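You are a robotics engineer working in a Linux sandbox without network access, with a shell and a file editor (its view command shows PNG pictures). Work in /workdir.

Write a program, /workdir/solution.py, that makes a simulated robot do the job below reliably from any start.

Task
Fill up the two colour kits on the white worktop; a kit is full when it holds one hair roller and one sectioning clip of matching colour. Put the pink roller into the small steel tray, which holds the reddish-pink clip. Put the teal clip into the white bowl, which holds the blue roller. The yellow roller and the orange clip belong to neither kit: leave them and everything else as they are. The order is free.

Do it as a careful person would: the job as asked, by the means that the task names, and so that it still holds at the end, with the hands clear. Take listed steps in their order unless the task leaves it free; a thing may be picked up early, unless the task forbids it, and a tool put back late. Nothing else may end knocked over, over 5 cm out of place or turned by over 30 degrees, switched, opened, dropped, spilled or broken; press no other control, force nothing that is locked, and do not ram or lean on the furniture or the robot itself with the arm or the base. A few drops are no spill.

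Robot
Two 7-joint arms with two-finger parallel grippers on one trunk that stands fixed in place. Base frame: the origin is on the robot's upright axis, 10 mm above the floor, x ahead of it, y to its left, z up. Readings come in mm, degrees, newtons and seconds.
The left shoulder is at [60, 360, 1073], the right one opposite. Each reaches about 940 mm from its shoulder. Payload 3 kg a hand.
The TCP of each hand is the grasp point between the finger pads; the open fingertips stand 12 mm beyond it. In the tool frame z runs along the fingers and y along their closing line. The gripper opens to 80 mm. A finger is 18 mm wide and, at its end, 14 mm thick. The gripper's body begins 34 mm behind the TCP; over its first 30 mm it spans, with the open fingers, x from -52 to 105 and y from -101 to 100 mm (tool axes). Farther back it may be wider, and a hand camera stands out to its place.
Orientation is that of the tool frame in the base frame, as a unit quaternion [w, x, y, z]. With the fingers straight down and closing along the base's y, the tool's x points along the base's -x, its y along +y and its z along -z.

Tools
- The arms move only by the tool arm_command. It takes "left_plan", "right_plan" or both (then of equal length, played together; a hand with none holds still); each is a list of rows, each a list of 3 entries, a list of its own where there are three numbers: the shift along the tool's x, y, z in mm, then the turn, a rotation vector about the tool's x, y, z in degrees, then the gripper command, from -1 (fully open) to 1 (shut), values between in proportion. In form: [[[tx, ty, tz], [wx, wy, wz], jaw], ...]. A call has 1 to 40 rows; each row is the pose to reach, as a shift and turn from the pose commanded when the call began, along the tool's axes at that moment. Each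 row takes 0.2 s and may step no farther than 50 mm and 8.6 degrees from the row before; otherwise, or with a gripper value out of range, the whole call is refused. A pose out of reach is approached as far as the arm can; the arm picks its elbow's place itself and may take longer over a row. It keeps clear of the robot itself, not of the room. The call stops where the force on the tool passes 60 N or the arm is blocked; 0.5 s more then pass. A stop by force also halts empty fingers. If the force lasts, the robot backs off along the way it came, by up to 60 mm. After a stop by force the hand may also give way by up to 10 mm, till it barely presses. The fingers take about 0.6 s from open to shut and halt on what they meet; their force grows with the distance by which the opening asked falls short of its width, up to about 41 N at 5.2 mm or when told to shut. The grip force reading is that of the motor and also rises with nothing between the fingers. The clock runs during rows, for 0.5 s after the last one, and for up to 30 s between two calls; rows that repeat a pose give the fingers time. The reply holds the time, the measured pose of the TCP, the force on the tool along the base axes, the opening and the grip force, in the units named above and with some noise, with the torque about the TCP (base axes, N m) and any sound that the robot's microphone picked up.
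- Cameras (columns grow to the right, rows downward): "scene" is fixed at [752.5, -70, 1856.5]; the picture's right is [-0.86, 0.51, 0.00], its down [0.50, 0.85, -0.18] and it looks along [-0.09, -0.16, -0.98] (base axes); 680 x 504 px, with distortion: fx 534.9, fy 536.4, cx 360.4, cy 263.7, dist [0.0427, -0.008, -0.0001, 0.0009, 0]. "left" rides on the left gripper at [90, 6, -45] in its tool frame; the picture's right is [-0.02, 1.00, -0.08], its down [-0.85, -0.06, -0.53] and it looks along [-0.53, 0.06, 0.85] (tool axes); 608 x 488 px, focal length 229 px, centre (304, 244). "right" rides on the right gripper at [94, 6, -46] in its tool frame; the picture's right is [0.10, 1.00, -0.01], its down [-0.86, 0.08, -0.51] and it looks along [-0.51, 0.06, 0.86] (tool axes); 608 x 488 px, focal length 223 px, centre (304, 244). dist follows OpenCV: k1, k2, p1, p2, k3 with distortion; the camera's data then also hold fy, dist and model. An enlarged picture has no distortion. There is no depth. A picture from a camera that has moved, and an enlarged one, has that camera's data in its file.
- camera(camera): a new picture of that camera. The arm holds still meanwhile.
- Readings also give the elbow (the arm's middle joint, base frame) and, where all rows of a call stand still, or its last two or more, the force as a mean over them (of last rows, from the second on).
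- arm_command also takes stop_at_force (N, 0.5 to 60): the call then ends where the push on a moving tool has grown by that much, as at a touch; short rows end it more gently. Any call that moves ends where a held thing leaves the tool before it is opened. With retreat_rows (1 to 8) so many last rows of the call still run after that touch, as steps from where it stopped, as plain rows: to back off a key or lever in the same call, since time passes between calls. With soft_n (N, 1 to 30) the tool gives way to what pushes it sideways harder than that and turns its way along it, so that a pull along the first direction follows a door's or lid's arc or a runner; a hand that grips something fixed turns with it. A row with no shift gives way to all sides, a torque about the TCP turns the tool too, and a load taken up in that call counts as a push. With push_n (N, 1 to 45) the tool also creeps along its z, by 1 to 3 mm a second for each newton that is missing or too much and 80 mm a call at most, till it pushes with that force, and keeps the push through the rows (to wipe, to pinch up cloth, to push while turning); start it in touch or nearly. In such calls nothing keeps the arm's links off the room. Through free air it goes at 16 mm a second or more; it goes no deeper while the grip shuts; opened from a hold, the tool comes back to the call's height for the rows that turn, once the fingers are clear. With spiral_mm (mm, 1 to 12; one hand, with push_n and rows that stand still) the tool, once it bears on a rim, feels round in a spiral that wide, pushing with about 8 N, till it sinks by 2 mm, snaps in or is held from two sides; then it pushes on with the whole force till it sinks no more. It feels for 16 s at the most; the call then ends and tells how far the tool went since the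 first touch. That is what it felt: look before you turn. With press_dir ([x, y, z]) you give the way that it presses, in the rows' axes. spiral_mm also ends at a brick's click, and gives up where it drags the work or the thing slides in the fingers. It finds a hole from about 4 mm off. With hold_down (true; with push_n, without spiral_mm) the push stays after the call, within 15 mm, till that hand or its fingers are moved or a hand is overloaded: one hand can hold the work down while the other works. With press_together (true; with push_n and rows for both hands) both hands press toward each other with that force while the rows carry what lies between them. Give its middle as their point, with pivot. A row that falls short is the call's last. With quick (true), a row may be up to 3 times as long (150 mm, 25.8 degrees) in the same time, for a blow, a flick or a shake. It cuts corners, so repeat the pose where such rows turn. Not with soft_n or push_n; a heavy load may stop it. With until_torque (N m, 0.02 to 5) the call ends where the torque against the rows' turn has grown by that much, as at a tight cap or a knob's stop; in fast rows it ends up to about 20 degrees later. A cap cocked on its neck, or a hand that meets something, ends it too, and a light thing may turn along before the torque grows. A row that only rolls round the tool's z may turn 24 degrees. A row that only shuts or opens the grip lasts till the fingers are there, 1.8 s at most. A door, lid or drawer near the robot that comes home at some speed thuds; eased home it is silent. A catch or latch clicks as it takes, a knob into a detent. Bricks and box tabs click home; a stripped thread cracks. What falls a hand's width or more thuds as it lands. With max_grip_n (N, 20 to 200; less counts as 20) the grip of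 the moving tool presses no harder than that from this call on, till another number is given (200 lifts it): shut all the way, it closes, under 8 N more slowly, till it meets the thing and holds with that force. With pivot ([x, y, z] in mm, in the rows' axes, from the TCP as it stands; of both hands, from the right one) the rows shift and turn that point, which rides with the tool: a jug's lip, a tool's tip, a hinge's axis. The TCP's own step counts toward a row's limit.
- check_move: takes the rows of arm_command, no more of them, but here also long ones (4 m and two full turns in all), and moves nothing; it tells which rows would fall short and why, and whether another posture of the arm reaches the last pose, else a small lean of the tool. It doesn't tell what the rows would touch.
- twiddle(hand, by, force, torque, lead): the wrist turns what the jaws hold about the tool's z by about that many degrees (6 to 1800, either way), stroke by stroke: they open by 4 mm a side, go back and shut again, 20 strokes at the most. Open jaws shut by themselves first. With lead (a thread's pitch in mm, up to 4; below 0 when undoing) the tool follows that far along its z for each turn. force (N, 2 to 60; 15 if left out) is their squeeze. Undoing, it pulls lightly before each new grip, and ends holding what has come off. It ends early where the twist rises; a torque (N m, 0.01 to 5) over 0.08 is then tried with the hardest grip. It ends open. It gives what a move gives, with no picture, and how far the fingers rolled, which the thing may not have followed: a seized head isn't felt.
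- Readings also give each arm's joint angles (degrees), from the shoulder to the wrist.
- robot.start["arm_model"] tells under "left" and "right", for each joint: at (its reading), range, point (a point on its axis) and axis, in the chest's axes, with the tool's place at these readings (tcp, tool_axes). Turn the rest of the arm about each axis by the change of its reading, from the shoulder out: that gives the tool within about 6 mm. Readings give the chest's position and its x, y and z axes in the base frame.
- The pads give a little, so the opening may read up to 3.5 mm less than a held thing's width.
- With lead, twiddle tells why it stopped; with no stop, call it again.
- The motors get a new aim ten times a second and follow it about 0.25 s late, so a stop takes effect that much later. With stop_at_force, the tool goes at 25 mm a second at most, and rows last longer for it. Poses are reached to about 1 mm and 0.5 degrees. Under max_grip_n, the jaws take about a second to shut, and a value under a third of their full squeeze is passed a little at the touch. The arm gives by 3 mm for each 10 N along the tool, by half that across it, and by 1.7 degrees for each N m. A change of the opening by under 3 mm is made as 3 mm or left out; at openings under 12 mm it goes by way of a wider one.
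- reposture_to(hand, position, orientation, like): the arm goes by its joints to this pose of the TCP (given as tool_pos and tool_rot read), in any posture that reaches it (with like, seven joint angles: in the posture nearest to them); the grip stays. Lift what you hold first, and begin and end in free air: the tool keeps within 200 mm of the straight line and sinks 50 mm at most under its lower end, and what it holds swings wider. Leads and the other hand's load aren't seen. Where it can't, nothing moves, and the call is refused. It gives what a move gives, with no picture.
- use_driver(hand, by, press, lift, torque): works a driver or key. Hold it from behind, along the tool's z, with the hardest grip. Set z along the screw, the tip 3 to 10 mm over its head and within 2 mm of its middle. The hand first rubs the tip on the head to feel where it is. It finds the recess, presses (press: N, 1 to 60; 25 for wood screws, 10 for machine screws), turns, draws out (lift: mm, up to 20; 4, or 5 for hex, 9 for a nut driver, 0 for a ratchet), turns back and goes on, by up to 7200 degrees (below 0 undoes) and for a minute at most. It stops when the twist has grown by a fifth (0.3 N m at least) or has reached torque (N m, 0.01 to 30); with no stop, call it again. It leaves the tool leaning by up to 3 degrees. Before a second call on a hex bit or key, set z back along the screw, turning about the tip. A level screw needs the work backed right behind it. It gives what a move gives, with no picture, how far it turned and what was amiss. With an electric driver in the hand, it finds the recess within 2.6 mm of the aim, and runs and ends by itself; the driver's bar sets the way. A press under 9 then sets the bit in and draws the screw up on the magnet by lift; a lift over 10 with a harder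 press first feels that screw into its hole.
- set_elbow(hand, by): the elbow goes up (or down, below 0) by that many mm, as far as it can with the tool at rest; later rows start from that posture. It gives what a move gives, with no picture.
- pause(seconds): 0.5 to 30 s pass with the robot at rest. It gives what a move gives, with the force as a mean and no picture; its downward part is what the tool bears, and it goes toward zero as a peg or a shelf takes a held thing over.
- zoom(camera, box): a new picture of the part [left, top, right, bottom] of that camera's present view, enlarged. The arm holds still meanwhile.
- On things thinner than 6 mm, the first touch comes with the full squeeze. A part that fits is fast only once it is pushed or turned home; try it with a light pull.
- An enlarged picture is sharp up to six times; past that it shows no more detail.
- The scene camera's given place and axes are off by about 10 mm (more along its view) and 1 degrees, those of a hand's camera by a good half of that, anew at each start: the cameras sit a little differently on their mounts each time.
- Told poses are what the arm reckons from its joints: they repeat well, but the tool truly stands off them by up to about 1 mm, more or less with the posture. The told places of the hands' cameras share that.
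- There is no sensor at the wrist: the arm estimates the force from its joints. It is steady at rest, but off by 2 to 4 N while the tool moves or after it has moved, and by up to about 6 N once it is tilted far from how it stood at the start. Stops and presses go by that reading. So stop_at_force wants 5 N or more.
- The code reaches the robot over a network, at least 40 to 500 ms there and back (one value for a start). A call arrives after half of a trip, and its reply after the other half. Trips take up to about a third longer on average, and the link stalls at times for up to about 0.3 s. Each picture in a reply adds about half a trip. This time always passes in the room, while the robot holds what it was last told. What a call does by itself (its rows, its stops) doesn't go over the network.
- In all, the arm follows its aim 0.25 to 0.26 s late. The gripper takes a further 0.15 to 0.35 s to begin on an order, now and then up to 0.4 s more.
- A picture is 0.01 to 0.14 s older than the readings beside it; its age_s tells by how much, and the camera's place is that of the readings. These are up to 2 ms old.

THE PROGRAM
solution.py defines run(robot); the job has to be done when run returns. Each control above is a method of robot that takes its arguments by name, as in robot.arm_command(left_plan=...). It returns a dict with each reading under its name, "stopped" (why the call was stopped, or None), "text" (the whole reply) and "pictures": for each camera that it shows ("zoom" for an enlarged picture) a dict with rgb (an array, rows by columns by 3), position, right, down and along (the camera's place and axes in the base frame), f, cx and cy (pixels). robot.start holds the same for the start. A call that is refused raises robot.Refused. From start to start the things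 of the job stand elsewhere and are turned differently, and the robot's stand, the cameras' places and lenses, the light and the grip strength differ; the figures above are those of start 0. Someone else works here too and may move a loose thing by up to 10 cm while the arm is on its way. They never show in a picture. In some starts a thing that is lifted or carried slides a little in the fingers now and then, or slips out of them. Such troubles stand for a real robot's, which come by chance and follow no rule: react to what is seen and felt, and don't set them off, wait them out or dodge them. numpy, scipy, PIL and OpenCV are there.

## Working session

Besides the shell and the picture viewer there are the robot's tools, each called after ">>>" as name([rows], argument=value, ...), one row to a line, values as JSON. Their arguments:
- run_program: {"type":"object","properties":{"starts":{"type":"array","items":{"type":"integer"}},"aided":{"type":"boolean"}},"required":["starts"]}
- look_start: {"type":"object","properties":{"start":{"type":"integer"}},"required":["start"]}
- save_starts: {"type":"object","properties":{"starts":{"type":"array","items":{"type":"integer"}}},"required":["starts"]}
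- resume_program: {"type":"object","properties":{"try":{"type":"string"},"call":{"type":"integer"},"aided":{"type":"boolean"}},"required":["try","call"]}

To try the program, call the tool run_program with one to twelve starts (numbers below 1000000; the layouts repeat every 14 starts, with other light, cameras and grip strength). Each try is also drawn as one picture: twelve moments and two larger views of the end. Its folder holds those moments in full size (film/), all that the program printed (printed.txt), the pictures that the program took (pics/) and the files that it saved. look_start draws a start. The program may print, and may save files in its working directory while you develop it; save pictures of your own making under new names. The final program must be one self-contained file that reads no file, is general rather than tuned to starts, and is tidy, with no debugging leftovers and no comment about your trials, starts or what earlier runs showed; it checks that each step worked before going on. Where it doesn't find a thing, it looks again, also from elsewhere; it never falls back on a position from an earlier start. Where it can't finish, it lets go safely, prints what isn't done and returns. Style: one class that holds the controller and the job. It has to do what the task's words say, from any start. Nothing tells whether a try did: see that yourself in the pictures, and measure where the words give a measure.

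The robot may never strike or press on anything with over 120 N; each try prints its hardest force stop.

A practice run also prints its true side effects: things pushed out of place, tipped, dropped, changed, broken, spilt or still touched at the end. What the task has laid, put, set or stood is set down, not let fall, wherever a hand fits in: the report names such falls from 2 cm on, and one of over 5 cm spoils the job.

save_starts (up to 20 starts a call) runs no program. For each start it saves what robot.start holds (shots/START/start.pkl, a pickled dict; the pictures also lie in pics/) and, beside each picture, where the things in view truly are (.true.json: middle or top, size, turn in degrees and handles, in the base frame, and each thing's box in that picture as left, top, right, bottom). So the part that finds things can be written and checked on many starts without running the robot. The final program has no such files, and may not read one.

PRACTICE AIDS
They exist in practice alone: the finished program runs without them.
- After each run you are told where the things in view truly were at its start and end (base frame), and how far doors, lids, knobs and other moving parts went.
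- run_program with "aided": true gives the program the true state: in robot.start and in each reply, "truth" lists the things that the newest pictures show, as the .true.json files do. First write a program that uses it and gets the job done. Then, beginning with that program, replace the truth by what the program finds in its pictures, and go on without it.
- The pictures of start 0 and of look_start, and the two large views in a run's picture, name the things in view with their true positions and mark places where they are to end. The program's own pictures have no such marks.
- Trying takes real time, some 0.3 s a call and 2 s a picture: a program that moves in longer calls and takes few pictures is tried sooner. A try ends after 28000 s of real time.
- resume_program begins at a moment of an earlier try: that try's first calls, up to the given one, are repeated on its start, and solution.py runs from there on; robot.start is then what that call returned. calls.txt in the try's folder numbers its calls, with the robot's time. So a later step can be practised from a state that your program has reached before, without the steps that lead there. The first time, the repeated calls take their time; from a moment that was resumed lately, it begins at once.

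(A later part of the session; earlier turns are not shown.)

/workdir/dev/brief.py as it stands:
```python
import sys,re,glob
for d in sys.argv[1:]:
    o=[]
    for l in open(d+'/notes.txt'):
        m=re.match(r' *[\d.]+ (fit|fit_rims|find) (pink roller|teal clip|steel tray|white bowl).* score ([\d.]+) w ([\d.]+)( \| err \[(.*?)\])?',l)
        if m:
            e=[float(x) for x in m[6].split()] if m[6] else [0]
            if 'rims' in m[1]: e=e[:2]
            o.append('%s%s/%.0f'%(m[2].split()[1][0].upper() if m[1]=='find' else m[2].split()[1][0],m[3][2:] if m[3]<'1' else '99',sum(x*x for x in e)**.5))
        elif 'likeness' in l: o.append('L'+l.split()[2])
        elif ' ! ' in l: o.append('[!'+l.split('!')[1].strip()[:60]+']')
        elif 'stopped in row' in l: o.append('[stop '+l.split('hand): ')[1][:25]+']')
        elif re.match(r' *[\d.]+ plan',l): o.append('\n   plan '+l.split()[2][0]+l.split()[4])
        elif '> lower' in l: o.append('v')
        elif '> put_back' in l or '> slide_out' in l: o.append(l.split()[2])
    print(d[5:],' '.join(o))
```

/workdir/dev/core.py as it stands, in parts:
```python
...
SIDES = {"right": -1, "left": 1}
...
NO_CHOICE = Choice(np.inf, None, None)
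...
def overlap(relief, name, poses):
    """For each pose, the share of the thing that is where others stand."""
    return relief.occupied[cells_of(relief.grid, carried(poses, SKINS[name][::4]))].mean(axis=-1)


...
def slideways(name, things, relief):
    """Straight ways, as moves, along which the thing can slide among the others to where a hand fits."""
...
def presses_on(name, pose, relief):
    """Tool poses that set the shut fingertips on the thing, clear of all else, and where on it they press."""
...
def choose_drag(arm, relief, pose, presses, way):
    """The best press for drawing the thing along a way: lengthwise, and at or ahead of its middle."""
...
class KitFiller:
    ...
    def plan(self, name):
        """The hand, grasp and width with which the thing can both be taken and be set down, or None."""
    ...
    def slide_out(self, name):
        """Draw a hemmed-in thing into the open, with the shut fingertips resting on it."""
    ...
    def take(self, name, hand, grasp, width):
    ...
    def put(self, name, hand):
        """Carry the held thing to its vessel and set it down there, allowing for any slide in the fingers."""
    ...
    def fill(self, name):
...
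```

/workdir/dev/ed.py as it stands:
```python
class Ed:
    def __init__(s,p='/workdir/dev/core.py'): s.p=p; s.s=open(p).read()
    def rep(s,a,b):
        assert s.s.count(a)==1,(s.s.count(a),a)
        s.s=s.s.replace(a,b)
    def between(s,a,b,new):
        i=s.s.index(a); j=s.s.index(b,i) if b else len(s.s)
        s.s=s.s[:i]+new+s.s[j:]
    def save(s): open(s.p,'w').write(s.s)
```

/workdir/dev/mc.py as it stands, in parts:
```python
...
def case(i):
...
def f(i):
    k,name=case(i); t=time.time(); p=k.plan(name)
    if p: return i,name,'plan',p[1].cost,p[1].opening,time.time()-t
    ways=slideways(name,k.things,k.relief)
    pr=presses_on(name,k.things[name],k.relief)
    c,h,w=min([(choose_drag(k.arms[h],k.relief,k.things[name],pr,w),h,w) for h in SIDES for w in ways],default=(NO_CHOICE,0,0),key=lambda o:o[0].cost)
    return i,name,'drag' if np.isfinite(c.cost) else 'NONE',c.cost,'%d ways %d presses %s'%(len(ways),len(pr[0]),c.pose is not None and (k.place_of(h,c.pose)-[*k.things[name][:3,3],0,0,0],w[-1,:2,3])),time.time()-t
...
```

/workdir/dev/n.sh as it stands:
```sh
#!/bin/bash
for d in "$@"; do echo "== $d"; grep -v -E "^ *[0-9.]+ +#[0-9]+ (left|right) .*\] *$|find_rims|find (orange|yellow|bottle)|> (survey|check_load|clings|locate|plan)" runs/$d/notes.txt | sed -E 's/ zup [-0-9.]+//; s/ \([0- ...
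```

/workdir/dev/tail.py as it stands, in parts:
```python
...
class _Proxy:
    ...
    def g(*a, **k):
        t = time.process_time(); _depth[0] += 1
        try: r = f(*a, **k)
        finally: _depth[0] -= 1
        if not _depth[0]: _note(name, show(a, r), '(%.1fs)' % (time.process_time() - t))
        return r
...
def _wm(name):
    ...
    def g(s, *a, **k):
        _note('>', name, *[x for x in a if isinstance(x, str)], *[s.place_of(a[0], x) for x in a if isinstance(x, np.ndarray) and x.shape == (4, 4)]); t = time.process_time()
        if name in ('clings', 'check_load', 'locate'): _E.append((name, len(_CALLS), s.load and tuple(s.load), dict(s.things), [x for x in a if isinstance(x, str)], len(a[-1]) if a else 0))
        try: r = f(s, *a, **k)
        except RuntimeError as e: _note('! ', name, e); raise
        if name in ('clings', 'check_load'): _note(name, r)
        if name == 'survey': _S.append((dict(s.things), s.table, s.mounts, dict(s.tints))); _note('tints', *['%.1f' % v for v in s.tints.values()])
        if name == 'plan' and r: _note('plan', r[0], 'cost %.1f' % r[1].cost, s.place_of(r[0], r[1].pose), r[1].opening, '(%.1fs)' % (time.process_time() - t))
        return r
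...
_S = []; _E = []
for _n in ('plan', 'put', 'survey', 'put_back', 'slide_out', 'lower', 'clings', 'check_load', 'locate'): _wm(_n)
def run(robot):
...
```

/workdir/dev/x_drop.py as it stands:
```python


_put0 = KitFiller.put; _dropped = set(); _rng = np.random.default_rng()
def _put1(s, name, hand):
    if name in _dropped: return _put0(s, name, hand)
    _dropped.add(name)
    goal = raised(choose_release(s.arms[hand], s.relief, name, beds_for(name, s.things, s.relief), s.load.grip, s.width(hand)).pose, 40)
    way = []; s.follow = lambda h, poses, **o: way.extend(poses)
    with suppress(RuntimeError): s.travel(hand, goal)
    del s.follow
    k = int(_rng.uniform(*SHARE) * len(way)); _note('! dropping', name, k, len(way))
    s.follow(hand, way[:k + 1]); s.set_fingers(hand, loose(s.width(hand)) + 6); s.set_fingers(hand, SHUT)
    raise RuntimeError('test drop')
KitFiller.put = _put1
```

View /workdir/runs/027_start26/film.png

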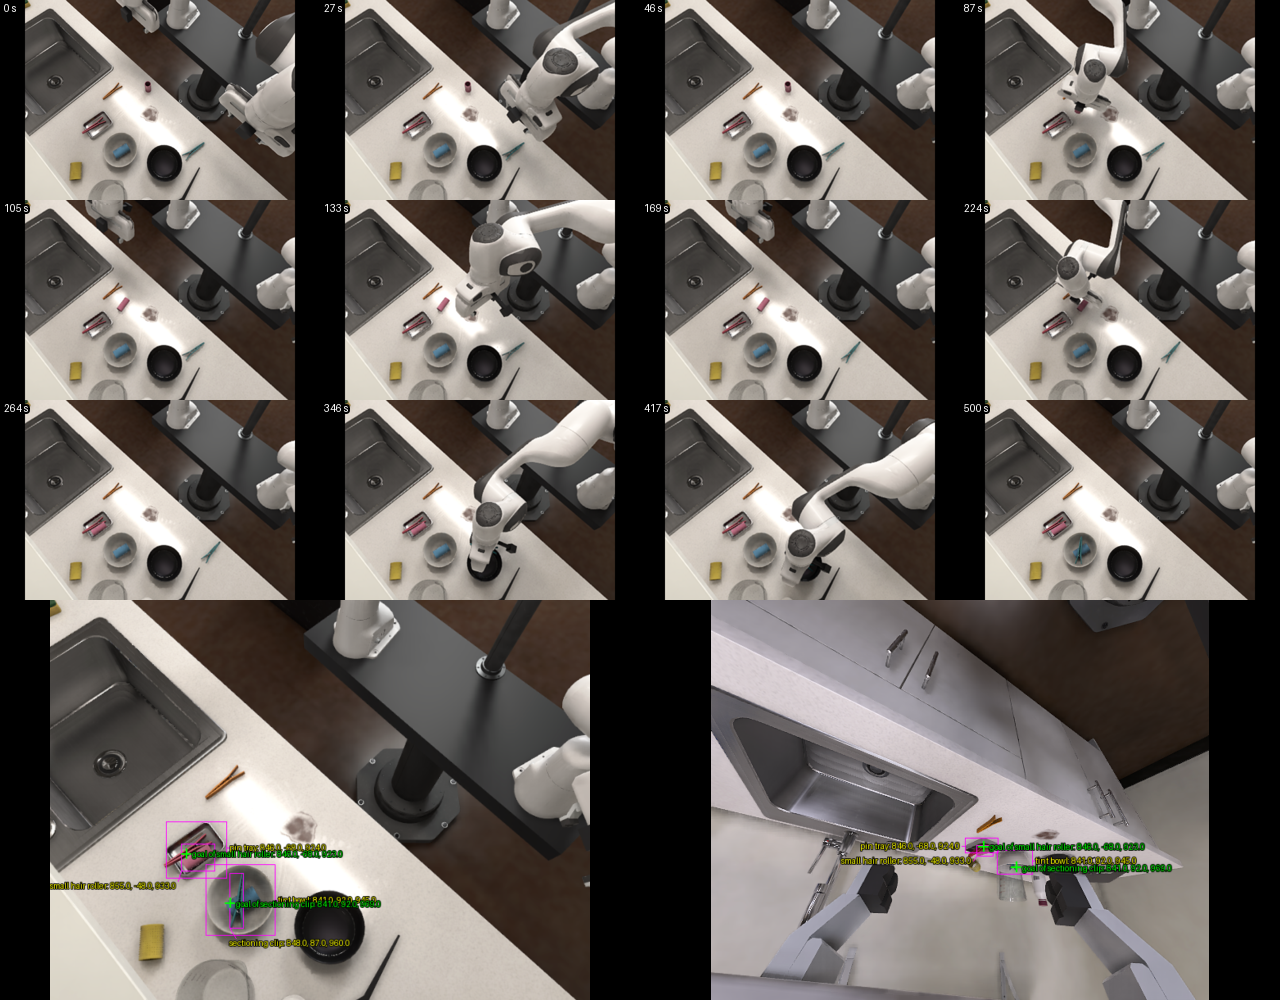

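```bash
cd /workdir && bash dev/n.sh 027_start26 027_start27| grep -E "==|teal|plan|!|lower|stopped" | cut -c1-150 | sed -n '13,24p;40,56p'; cat dev/mc.py
```

```text
 247.1 > lower right [861.7 -48.3 966.4 8.8 -32.1 178.3]
 306.1 find teal clip [561.5 338.5 921.1] yaw 4.6 pitch -0.2 score 0.82 w 8.8 | err [ 0.1 -2.8 0.1] true yaw 4.0 tilt 1
 306.1 plan left cost 0.4 [ 568.5 339. 930.2 -0.8 10. -175.4] 26
 324.2 fit teal clip [561.2 338.8 921.9] yaw 4.9 pitch -0.0 score 0.91 w 2.0 | err [-0.2 -2.4 0.9] true yaw 4.0 tilt 1
 331.8 fit teal clip [561.2 339.3 921.9] yaw 4.5 pitch -0.0 score 0.92 w 1.0 | err [-0.2 -1.9 0.9] true yaw 4.0 tilt 1
 331.8 > lower left [ 568.2 339.4 930.2 -0.9 10. -175.1]
 339.8 fit teal clip [561.7 338.5 961. ] yaw 4.8 pitch -0.0 score 0.88 w 1.5 | err [-0.7 -1.7 0. ] true yaw 4.0 tilt 1
 339.8 ! dropping teal clip 19 37
 400.6 find teal clip [746.8 237.4 946.8] yaw 113.1 pitch -20.1 score 0.51 w 12.5 | err [-12.5 -6.8 3.8] true yaw 113.0 tilt 160
 400.6 plan left cost 0.3 [751.4 226.6 961.1 -0.1 -0.1 -66.9] 26
 417.4 fit teal clip [747.1 238.2 946.8] yaw 113.5 pitch -20.1 score 0.39 w 2.0 | err [-12.2 -6. 3.8] true yaw 113.0 tilt 160
 424.9 fit teal clip [747. 238.8 946.8] yaw 113.5 pitch -20.1 score 0.81 w 1.0 | err [-12.3 -5.5 3.8] true yaw 113.0 tilt 160
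 157.9 fit teal clip [650. -65. 911.3] yaw 175.3 pitch 0.0 score 0.00 w 1.0 | err [-22.1 -81.7 0.3] true yaw -171.0 tilt 1
 157.9 ! locate the teal clip is not seen where it was
 205.4 find teal clip [672.2 18.2 912.6] yaw -170.7 pitch 1.0 score 0.74 w 15.0 | err [0.1 1.5 1.6] true yaw -171.0 tilt 1
 205.4 plan right cost 0.4 [ 720. -211.3 922.5 4.4 -9. 27.2] 40
 226.5 > lower right [ 721.1 -212.8 922.5 4.4 -9. 27.2]
 240.9 > lower right [ 798. -111.6 951.5 0.4 -18.3 167.5]
 295.9 find teal clip [672. 18.1 912.9] yaw -170.7 pitch 0.8 score 0.74 w 15.0 | err [-0.1 1.4 1.9] true yaw -171.0 tilt 1
 295.9 plan right cost 3.1 [665.2 16.2 922.6 8. -19. 8.4] 26
 312.5 fit teal clip [672.7 17.9 911.3] yaw -170.9 pitch 0.0 score 0.83 w 2.0 | err [0.6 1.2 0.3] true yaw -171.0 tilt 1
 319.1 fit teal clip [673.3 18.2 911.3] yaw -170.8 pitch 0.0 score 0.76 w 1.0 | err [1.2 1.4 0.3] true yaw -171.0 tilt 1
 319.1 > lower right [665.9 16. 922.6 7.9 -19. 8.2]
 327.0 fit teal clip [672.6 16.3 952.3] yaw -170.9 pitch 0.8 score 0.83 w 1.2 | err [0.6 0.6 1.3] true yaw -170.0 tilt 6
 327.0 ! dropping teal clip 3 10
 381.5 find teal clip [665.3 96.9 913.1] yaw -162.2 pitch -0.2 score 0.63 w 14.8 | err [-0.9 1.4 2.1] true yaw -162.0 tilt 1
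 381.5 plan left cost 10.2 [ 658.7 94.7 921.1 18.4 -23.7 -142.2] 34
 399.4 fit teal clip [665.4 97. 911.3] yaw -161.8 pitch -0.0 score 0.62 w 2.0 | err [-0.8 1.5 0.3] true yaw -162.0 tilt 1
 406.0 fit teal clip [659.1 94.8 911.3] yaw -163.7 pitch -0.0 score 0.15 w 0.9 | err [-7.1 -0.8 0.3] true yaw -162.0 tilt 1
import sys,glob,time; sys.path.insert(0,'/workdir/dev')
from rp import *
cv2.setNumThreads(1)
LAY=pickle.load(open('/workdir/dev/layouts.pkl','rb'))
def case(i):
    rng=np.random.default_rng(i); st,th,table=LAY[i%14]; th=dict(th); name=(CLIP,ROLLER,CLIP,ROLLER)[i//14%4]
    k=KitFiller(Fake(st)); k.table=table
    if name==CLIP:
        T=th[TRAY]; T=T if T[0,0]>0 else T@frame(turn=(0,0,180)); th[ROLLER]=T@frame((9,21,24))
    elif i//14%4==3: th[ROLLER]=frame([*th[ROLLER][:2,3],table+12.7],(0,0,rng.uniform(0,360)))
    k.relief=relief_of({o:p for o,p in th.items() if o!=name},table)
    while True:
        a=rng.uniform(0,6.283); P=nudged(th[name],rng.uniform(40,100)*np.array([np.cos(a),np.sin(a),0]),(0,0,rng.uniform(-25,25)))
        if overlap(k.relief,name,P)==0 and all(length(P[:2,3]-th[v][:2,3])>50 for v in (TRAY,BOWL,'black bowl','bottle') if v in th): break
    th[name]=P; k.things=th
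    return k,name
def f(i):
    k,name=case(i); t=time.time(); p=k.plan(name)
    if p: return i,name,'plan',p[1].cost,p[1].opening,time.time()-t
    ways=slideways(name,k.things,k.relief)
    pr=presses_on(name,k.things[name],k.relief)
    c,h,w=min([(choose_drag(k.arms[h],k.relief,k.things[name],pr,w),h,w) for h in SIDES for w in ways],default=(NO_CHOICE,0,0),key=lambda o:o[0].cost)
    return i,name,'drag' if np.isfinite(c.cost) else 'NONE',c.cost,'%d ways %d presses %s'%(len(ways),len(pr[0]),c.pose is not None and (k.place_of(h,c.pose)-[*k.things[name][:3,3],0,0,0],w[-1,:2,3])),time.time()-t
if __name__=='__main__':
    from multiprocessing import Pool
    import collections
    R=Pool(2).map(f,eval(sys.argv[1]),1)
    print(collections.Counter((r[1],r[2]) for r in R))
    print('costly',[(r[0],round(float(r[3])),r[4]) for r in R if r[2]=='plan' and r[3]>6])
    for r in R:
        if r[2]!='plan': print(r[0],r[0]%14,r[1],r[2],'%.1f'%r[3],r[4],'%.0fs'%r[5])
```

```bash
cd /workdir && python3 - <<'E'
import sys; sys.path.insert(0,'dev')
from ed import Ed
e=Ed()
e.rep('''    def slide_out(self, name):
        """Draw a hemmed-in thing into the open, with the shut fingertips resting on it."""
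        pose = self.things[name]
        presses = presses_on(name, pose, self.relief)
        options = [(choose_drag(self.arms[hand], self.relief, pose, presses, way), hand, way[-1])
                   for hand, way in product(SIDES, slideways(name, self.things, self.relief))]
        options = [option for option in options if option[0] is not NO_CHOICE]
        if not options:
            raise RuntimeError(f"there is no clear way to the {name}")
        choice, hand, move = min(options, key=lambda option: option[0].cost)
        self.approach(name, hand, choice)
''','''    def slide_out(self, name, hand, press, move):
        """Draw a hemmed-in thing into the open, with the shut fingertips resting on it."""
        self.approach(name, hand, press)
''')
e.rep('''    def approach(self, name, hand, choice):''','''    def plan_slide(self, name):
        """The hand, press and move that bring a thing lying on the bare worktop into the open, or None."""
        pose = self.things[name]
        if overlap(self.relief, name, pose) > 0.2 or pose[2, 3] > self.table + 17:
            return None
        presses = presses_on(name, pose, self.relief)
        options = [(hand, choose_drag(self.arms[hand], self.relief, pose, presses, way), way[-1])
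                   for hand, way in product(SIDES, slideways(name, self.things, self.relief))]
        options = [option for option in options if option[1] is not NO_CHOICE]
        return min(options, key=lambda option: option[1].cost, default=None)

    def approach(self, name, hand, choice):''')
e.rep("    def plan(self, name):","    def plan_grasp(self, name):")
e.rep('''    def fill(self, name):
''','''    def fill(self, name):
        """Put the thing into its vessel; if it is too hemmed in for a sure grasp, only slide it out."""
''')
e.rep('''        plan = self.plan(name)
        if plan is None:
            self.slide_out(name)
        else:
            self.take(name, *plan)
            self.put(name, plan[0])
''','''        hand, grasp, width = self.plan_grasp(name)
        slide = self.plan_slide(name) if grasp.cost > 9 else None
        if slide:
            self.slide_out(name, *slide)
        elif grasp is NO_CHOICE:
            raise RuntimeError(f"there is no clear way to the {name}")
        else:
            self.take(name, hand, grasp, width)
            self.put(name, hand)
''')
e.rep("both be taken and be set down, or None.","both be taken and be set down.")
e.rep("least, best = np.inf, None","least, best = np.inf, (None, NO_CHOICE, None)")
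e.save()
E
sed -i "s/name == 'plan' and r:/name == 'plan_grasp' and r[0]:/; s/for _n in ('plan', /for _n in ('plan_grasp', /" dev/tail.py
python3 - <<'E'
s=open('/workdir/dev/mc.py').read()
a=s.index('def f(i)'); b=s.index("if __name__")
s=s[:a]+'''def f(i):
    k,name=case(i); t=time.time(); h,g,w=k.plan_grasp(name); s=k.plan_slide(name) if g.cost>9 else None
    if s:
        k.things[name]=s[2]@k.things[name]
        return i,name,'drag',s[1].cost,'grasp %.1f -> %.1f'%(g.cost,k.plan_grasp(name)[1].cost),time.time()-t
    return i,name,'plan' if h else 'NONE',g.cost,g.opening,time.time()-t
'''+s[b:]
open('/workdir/dev/mc.py','w').write(s)
E
OMP_NUM_THREADS=1 timeout 560 python3 dev/mc.py "range(168)"
(cat dev/core.py dev/tail.py dev/x_drop.py; echo "SHARE=(0.65,1.0)") > solution.py
```

```text
Counter({('pink roller', 'plan'): 84, ('teal clip', 'plan'): 79, ('teal clip', 'drag'): 4, ('teal clip', 'NONE'): 1})
costly [(9, 9, 47), (113, 7, 26), (116, 8, 47), (118, 8, 47)]
65 9 teal clip NONE inf None 2s
93 9 teal clip drag 12.8 grasp inf -> 0.7 3s
112 0 teal clip drag 2.5 grasp inf -> 1.5 3s
123 11 teal clip drag 3.4 grasp inf -> 1.2 3s
149 9 teal clip drag 16.4 grasp inf -> 0.3 3s
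```

>>> run_program(starts=[29,30,33,35,36,39], aided=true)

```text
start 29: the program ran to its end; ended at 322 s after 160 calls; force stops 0; side effects: sectioning clip was let fall 4 cm into its place; picture: runs/028_start29/film.png
truly, at the start (base frame, mm): small hair roller middle [666.0, -68.0, 934.0], turned 104.0 degrees; pin tray middle [845.0, -35.0, 912.0], turned -179.0 degrees; sectioning clip middle [652.0, 60.0, 909.0], turned -6.0 degrees; tint bowl middle [830.0, 115.0, 933.0], turned -179.0 degrees; sectioning clip middle [689.0, -175.0, 909.0], turned -178.0 degrees; orange clip jaw middle [688.0, -163.0, 909.0], turned to -0.0 degrees (shut 0.0, open 32.0); tint bowl middle [733.0, 233.0, 933.0], turned -178.0 degrees; teal clip jaw middle [652.0, 49.0, 909.0], turned to -0.0 degrees (shut 0.0, open 32.0); hair grip middle [839.0, -62.0, 907.0], turned -179.0 degrees; hair grip middle [838.0, -36.0, 907.0], turned -174.0 degrees; sectioning clip middle [864.0, -44.0, 923.0], turned -177.0 degrees; hair grip middle [850.0, -49.0, 907.0], turned 176.0 degrees; pink clip jaw middle [862.0, -33.0, 923.0], turned to -0.0 degrees (shut 0.0, open 32.0); tint brush middle [672.0, 386.0, 905.0], turned -146.0 degrees; hair grip middle [838.0, -10.0, 907.0], turned 176.0 degrees; hair grip middle [850.0, -23.0, 907.0], turned -179.0 degrees
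truly, at the end (base frame, mm): small hair roller middle [836.0, -16.0, 921.0], turned -179.0 degrees; pin tray middle [845.0, -35.0, 912.0], turned -179.0 degrees; sectioning clip middle [841.0, 121.0, 940.0], turned -44.0 degrees; tint bowl middle [832.0, 116.0, 933.0], turned -180.0 degrees; kitchen scale tare button middle [698.0, 509.0, 922.0], slid to -0.0 (shut 0.0, open 2.0); tint brush middle [672.0, 386.0, 905.0], turned -146.0 degrees
truly, parts that move: orange clip jaw turns from 0 (shut) to 32 (open) degrees: -0 at the start, -0 to -0 on the way, -0 at the end; teal clip jaw turns from 0 (shut) to 32 (open) degrees: -0 at the start, -0 to -0 on the way, -0 at the end; pink clip jaw turns from 0 (shut) to 32 (open) degrees: -0 at the start, -0 to -0 on the way, -0 at the end; kitchen scale tare button slides from 0 (shut) to 2 (open) mm: -0 at the start, -0 to -0 on the way, -0 at the end
Looking again: test drop.
Looking again: the teal clip is not seen where it was.
Looking again: test drop.

start 30: the program ran to its end; ended at 346 s after 181 calls; force stops 0; side effects: sectioning clip was let fall 4 cm into its place; picture: runs/028_start30/film.png
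truly, at the start (base frame, mm): small hair roller middle [585.0, 11.0, 940.0], turned 114.0 degrees; pin tray middle [734.0, -42.0, 918.0], turned 169.0 degrees; sectioning clip middle [599.0, -105.0, 915.0], turned 68.0 degrees; tint bowl middle [739.0, 108.0, 939.0], turned -163.0 degrees; tint bowl middle [621.0, 225.0, 939.0], turned -173.0 degrees; orange clip jaw middle [609.0, -175.0, 915.0], turned to -0.0 degrees (shut 0.0, open 32.0); sectioning clip middle [611.0, -186.0, 915.0], turned -173.0 degrees; teal clip jaw middle [610.0, -108.0, 915.0], turned to -0.0 degrees (shut 0.0, open 32.0); lid middle [796.0, 314.0, 1061.0], turned -133.0 degrees; medium hair roller middle [739.0, 108.0, 930.0], turned -163.0 degrees; tint brush middle [564.0, 371.0, 911.0], turned -146.0 degrees; hair grip middle [723.0, -66.0, 913.0], turned 169.0 degrees; developer bottle middle [796.0, 314.0, 987.0], turned -133.0 degrees; sectioning clip middle [751.0, -54.0, 929.0], turned 170.0 degrees; hair grip middle [737.0, -56.0, 913.0], turned 164.0 degrees; hair grip middle [728.0, -41.0, 913.0], turned 174.0 degrees
truly, at the end (base frame, mm): small hair roller middle [745.0, -23.0, 926.0], turned 169.0 degrees; pin tray middle [734.0, -41.0, 918.0], turned 169.0 degrees; sectioning clip middle [725.0, 93.0, 944.0], turned 159.0 degrees; tint bowl middle [739.0, 108.0, 939.0], turned -162.0 degrees; kitchen scale tare button middle [599.0, 515.0, 928.0], slid to -0.0 (shut 0.0, open 2.0); tint brush middle [564.0, 371.0, 911.0], turned -146.0 degrees; tint bowl middle [621.0, 225.0, 939.0], turned -173.0 degrees; kitchen scale middle [678.0, 579.0, 917.0], turned -83.0 degrees; sectioning clip middle [611.0, -186.0, 915.0], turned -173.0 degrees; orange clip jaw middle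 [609.0, -175.0, 915.0], turned to -0.0 degrees (shut 0.0, open 32.0); lid middle [796.0, 314.0, 1061.0], turned -133.0 degrees
truly, parts that move: orange clip jaw turns from 0 (shut) to 32 (open) degrees: -0 at the start, -0 to -0 on the way, -0 at the end; teal clip jaw turns from 0 (shut) to 32 (open) degrees: -0 at the start, -0 to -0 on the way, -0 at the end; kitchen scale tare button slides from 0 (shut) to 2 (open) mm: -0 at the start, -0 to -0 on the way, -0 at the end; pink clip jaw turns from 0 (shut) to 32 (open) degrees: -0 at the start, -0 to -0 on the way, -0 at the end
Looking again: test drop.
Looking again: test drop.

start 33: the program ran to its end; ended at 224 s after 125 calls; force stops 0; side effects: sectioning clip was let fall 4 cm into its place; picture: runs/028_start33/film.png
truly, at the start (base frame, mm): small hair roller middle [762.0, -138.0, 941.0], turned 32.0 degrees; pin tray middle [749.0, -65.0, 919.0], turned -158.0 degrees; sectioning clip middle [629.0, 11.0, 916.0], turned 74.0 degrees; tint bowl middle [735.0, 113.0, 940.0], turned -172.0 degrees; lid middle [776.0, 249.0, 1062.0], turned -39.0 degrees; tint bowl middle [634.0, 258.0, 940.0], turned -176.0 degrees; developer bottle middle [776.0, 249.0, 988.0], turned -39.0 degrees; medium hair roller middle [735.0, 113.0, 931.0], turned -172.0 degrees; teal clip jaw middle [640.0, 9.0, 916.0], turned to -0.0 degrees (shut 0.0, open 32.0); tint brush middle [651.0, 417.0, 912.0], turned -178.0 degrees; measuring jug middle [939.0, 278.0, 982.0], turned -34.0 degrees; large hair roller middle [870.0, 82.0, 931.0], turned 137.0 degrees; hair grip middle [733.0, -43.0, 914.0], turned -163.0 degrees; sectioning clip middle [603.0, -151.0, 916.0], turned -176.0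 degrees; pink clip jaw middle [765.0, -56.0, 930.0], turned to -0.0 degrees (shut 0.0, open 32.0); hair grip middle [749.0, -51.0, 914.0], turned -158.0 degrees
truly, at the end (base frame, mm): small hair roller middle [730.0, -51.0, 928.0], turned 23.0 degrees; pin tray middle [749.0, -65.0, 919.0], turned -158.0 degrees; sectioning clip middle [733.0, 107.0, 955.0], turned 73.0 degrees; tint bowl middle [735.0, 113.0, 940.0], turned -172.0 degrees; tint bowl middle [634.0, 258.0, 940.0], turned -176.0 degrees; tint brush middle [651.0, 417.0, 912.0], turned -178.0 degrees; kitchen scale middle [653.0, 619.0, 918.0], turned -135.0 degrees; lid middle [776.0, 249.0, 1062.0], turned -39.0 degrees; sectioning clip middle [603.0, -151.0, 916.0], turned -176.0 degrees; orange clip jaw middle [601.0, -140.0, 916.0], turned to -0.0 degrees (shut 0.0, open 32.0)
truly, parts that move: teal clip jaw turns from 0 (shut) to 32 (open) degrees: -0 at the start, -0 to -0 on the way, -0 at the end; pink clip jaw turns from 0 (shut) to 32 (open) degrees: -0 at the start, -0 to -0 on the way, -0 at the end; orange clip jaw turns from 0 (shut) to 32 (open) degrees: -0 at the start, -0 to -0 on the way, -0 at the end; kitchen scale tare button slides from 0 (shut) to 2 (open) mm: -0 at the start, -0 to -0 on the way, -0 at the end
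Looking again: test drop.
Looking again: test drop.

start 35: the program ran to its end; ended at 231 s after 128 calls; force stops 0; side effects: clip teal was dropped, not set down; sectioning clip was let fall 5 cm into its place; picture: runs/028_start35/film.png
truly, at the start (base frame, mm): small hair roller middle [621.0, -12.0, 920.0], turned -168.0 degrees; pin tray middle [808.0, -85.0, 916.0], turned -158.0 degrees; sectioning clip middle [602.0, -106.0, 913.0], turned -78.0 degrees; tint bowl middle [827.0, 60.0, 937.0], turned 168.0 degrees; lid middle [854.0, 303.0, 1059.0], turned -112.0 degrees; tint bowl middle [717.0, 206.0, 937.0], turned -176.0 degrees; tint brush middle [648.0, 332.0, 909.0], turned -155.0 degrees; developer bottle middle [854.0, 303.0, 985.0], turned -112.0 degrees; kitchen scale tare button middle [649.0, 536.0, 925.0], slid to -0.0 (shut 0.0, open 2.0); teal clip jaw middle [591.0, -110.0, 913.0], turned to -0.0 degrees (shut 0.0, open 32.0); sectioning clip middle [690.0, -204.0, 913.0], turned -176.0 degrees; orange clip jaw middle [688.0, -193.0, 913.0], turned to -0.0 degrees (shut 0.0, open 32.0); kitchen scale middle [751.0, 538.0, 915.0], turned -121.0 degrees; medium hair roller middle [827.0, 60.0, 928.0], turned 168.0 degrees
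truly, at the end (base frame, mm): small hair roller middle [804.0, -67.0, 925.0], turned 18.0 degrees; pin tray middle [808.0, -85.0, 916.0], turned -158.0 degrees; sectioning clip middle [809.0, 37.0, 945.0], turned -72.0 degrees; tint bowl middle [827.0, 60.0, 937.0], turned 168.0 degrees; kitchen scale tare button middle [649.0, 536.0, 925.0], slid to -0.0 (shut 0.0, open 2.0); tint brush middle [648.0, 332.0, 909.0], turned -155.0 degrees
truly, parts that move: kitchen scale tare button slides from 0 (shut) to 2 (open) mm: -0 at the start, -0 to -0 on the way, -0 at the end; teal clip jaw turns from 0 (shut) to 32 (open) degrees: -0 at the start, -0 to -0 on the way, -0 at the end; orange clip jaw turns from 0 (shut) to 32 (open) degrees: -0 at the start, -0 to -0 on the way, -0 at the end; pink clip jaw turns from 0 (shut) to 32 (open) degrees: -0 at the start, -0 to -0 on the way, -0 at the end
Looking again: test drop.
Looking again: test drop.

start 36: the program ran to its end; ended at 229 s after 127 calls; force stops 0; side effects: sectioning clip was let fall 4 cm into its place; picture: runs/028_start36/film.png
truly, at the start (base frame, mm): small hair roller middle [644.0, -117.0, 943.0], turned 82.0 degrees; pin tray middle [779.0, -151.0, 922.0], turned -175.0 degrees; sectioning clip middle [626.0, 4.0, 918.0], turned -160.0 degrees; tint bowl middle [785.0, 27.0, 942.0], turned -178.0 degrees; lid middle [839.0, 221.0, 1064.0], turned -108.0 degrees; sectioning clip middle [650.0, -242.0, 918.0], turned 179.0 degrees; orange clip jaw middle [649.0, -231.0, 919.0], turned to -0.0 degrees (shut 0.0, open 32.0); tint bowl middle [717.0, 163.0, 942.0], turned 179.0 degrees; developer bottle middle [839.0, 221.0, 991.0], turned -108.0 degrees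; teal clip jaw middle [621.0, 14.0, 919.0], turned to -0.0 degrees (shut 0.0, open 32.0); hair grip middle [775.0, -178.0, 917.0], turned -175.0 degrees; hair grip middle [773.0, -152.0, 917.0], turned -170.0 degrees; sectioning clip middle [800.0, -158.0, 932.0], turned -175.0 degrees; pink clip jaw middle [798.0, -147.0, 932.0], turned to -0.0 degrees (shut 0.0, open 32.0); hair grip middle [786.0, -164.0, 917.0], turned -180.0 degrees; hair grip middle [771.0, -126.0, 917.0], turned -180.0 degrees
truly, at the end (base frame, mm): small hair roller middle [756.0, -139.0, 943.0], turned 31.0 degrees; pin tray middle [779.0, -151.0, 922.0], turned -175.0 degrees; sectioning clip middle [785.0, 24.0, 957.0], turned 120.0 degrees; tint bowl middle [785.0, 27.0, 942.0], turned -178.0 degrees; kitchen scale tare button middle [720.0, 416.0, 931.0], slid to -0.0 (shut 0.0, open 2.0); sectioning clip middle [650.0, -242.0, 918.0], turned 179.0 degrees; orange clip jaw middle [649.0, -231.0, 919.0], turned to -0.0 degrees (shut 0.0, open 32.0)
truly, parts that move: orange clip jaw turns from 0 (shut) to 32 (open) degrees: -0 at the start, -0 to -0 on the way, -0 at the end; teal clip jaw turns from 0 (shut) to 32 (open) degrees: -0 at the start, -0 to -0 on the way, -0 at the end; pink clip jaw turns from 0 (shut) to 32 (open) degrees: -0 at the start, -0 to -0 on the way, -0 at the end; kitchen scale tare button slides from 0 (shut) to 2 (open) mm: -0 at the start, -0 to -0 on the way, -0 at the end
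Looking again: test drop.
Looking again: test drop.

start 39: the program ran to its end; ended at 237 s after 126 calls; force stops 0; side effects: sectioning clip was let fall 3 cm into its place; picture: runs/028_start39/film.png
truly, at the start (base frame, mm): small hair roller middle [663.0, -402.0, 935.0], turned -86.0 degrees; pin tray middle [701.0, -270.0, 913.0], turned -179.0 degrees; sectioning clip middle [639.0, -192.0, 910.0], turned 168.0 degrees; tint bowl middle [747.0, -106.0, 933.0], turned -175.0 degrees; sectioning clip middle [564.0, -346.0, 910.0], turned 174.0 degrees; orange clip jaw middle [564.0, -334.0, 910.0], turned to -0.0 degrees (shut 0.0, open 32.0); lid middle [807.0, 39.0, 1056.0], turned -49.0 degrees; tint bowl middle [663.0, 52.0, 933.0], turned 174.0 degrees; hair grip middle [695.0, -296.0, 908.0], turned -179.0 degrees; sectioning clip middle [720.0, -278.0, 924.0], turned -177.0 degrees; pink clip jaw middle [719.0, -267.0, 923.0], turned to -0.0 degrees (shut 0.0, open 32.0); hair grip middle [695.0, -270.0, 908.0], turned -174.0 degrees; hair grip middle [707.0, -283.0, 908.0], turned 176.0 degrees; hair grip middle [705.0, -255.0, 908.0], turned -179.0 degrees; hair grip middle [694.0, -244.0, 908.0], turned 176.0 degrees; teal clip jaw middle [641.0, -181.0, 910.0], turned to -0.0 degrees (shut 0.0, open 32.0)
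truly, at the end (base frame, mm): small hair roller middle [681.0, -249.0, 921.0], turned -175.0 degrees; pin tray middle [701.0, -270.0, 913.0], turned -179.0 degrees; sectioning clip middle [747.0, -108.0, 949.0], turned -85.0 degrees; tint bowl middle [747.0, -106.0, 933.0], turned -175.0 degrees; sectioning clip middle [564.0, -346.0, 910.0], turned 174.0 degrees; orange clip jaw middle [564.0, -334.0, 910.0], turned to -0.0 degrees (shut 0.0, open 32.0); hair grip middle [695.0, -296.0, 908.0], turned -179.0 degrees; tint brush middle [610.0, 203.0, 906.0], turned -168.0 degrees; hair grip middle [695.0, -270.0, 908.0], turned -174.0 degrees; sectioning clip middle [719.0, -283.0, 923.0], turned -178.0 degrees; hair grip middle [707.0, -283.0, 908.0], turned 176.0 degrees; pink clip jaw middle [718.0, -271.0, 923.0], turned to -0.0 degrees (shut 0.0, open 32.0); hair grip middle [705.0, -259.0, 908.0], turned -179.0 degrees; kitchen scale tare button middle [757.0, 355.0, 922.0], slid to -0.0 (shut 0.0, open 2.0)
truly, parts that move: orange clip jaw turns from 0 (shut) to 32 (open) degrees: -0 at the start, -0 to -0 on the way, -0 at the end; pink clip jaw turns from 0 (shut) to 32 (open) degrees: -0 at the start, -0 to -0 on the way, -0 at the end; teal clip jaw turns from 0 (shut) to 32 (open) degrees: -0 at the start, -0 to -0 on the way, -0 at the end; kitchen scale tare button slides from 0 (shut) to 2 (open) mm: -0 at the start, -0 to -0 on the way, -0 at the end
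Looking again: test drop.
Looking again: test drop.
```

```bash
cd /workdir && cp dev/core.py solution.py; python3 dev/brief.py runs/028_*
```

```text
028_start29 R90/1 C82/1 
   plan r0.2 r95/0 r95/2 v r96/1 [!dropping pink roller 14 19] R68/2 C82/1 
   plan l0.2 c16/8 [!locate the teal clip is not seen where it was] R70/4 C77/2 
   plan l0.2 c95/1 c90/1 v c92/1 [!dropping teal clip 11 14] R69/3 C88/9
028_start30 R89/1 C64/2 
   plan r0.6 r89/1 r74/1 v r99/1 [!dropping pink roller 16 24] R93/1 C65/2 
   plan l0.3 c85/2 c83/3 v c81/1 [!dropping teal clip 13 15] R92/1 C83/12 
   plan r0.2 r92/2 r99/2 v r79/2 r87/1 t62/1 r99/1 v L-0.23 L-0.23 R65/5 C85/12
028_start33 R90/2 C82/1 
   plan r0.9 r67/2 r63/2 v r86/1 [!dropping pink roller 19 22] R77/4 C81/1 
   plan l0.8 c93/0 c90/2 v c90/2 [!dropping teal clip 9 10] R76/4 C89/1
028_start35 R92/1 C76/2 
   plan r0.4 r79/2 r71/2 v r99/1 [!dropping pink roller 27 29] R79/2 C78/2 
   plan l0.2 c94/1 c94/2 v c85/1 [!dropping teal clip 11 16] R80/2 C85/2
028_start36 R87/1 C84/2 
   plan r0.6 r78/1 r58/1 v r98/0 [!dropping pink roller 10 13] R77/1 C81/2 
   plan l0.2 c88/2 c86/3 v c84/1 [!dropping teal clip 14 16] R77/1 C81/2
028_start39 R84/2 C79/2 
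   plan r0.9 r81/2 r70/1 v r98/0 [!dropping pink roller 14 15] R80/5 C79/2 
   plan r1.5 c90/1 c87/2 v c67/2 [!dropping teal clip 16 19] R79/4 C83/3
```

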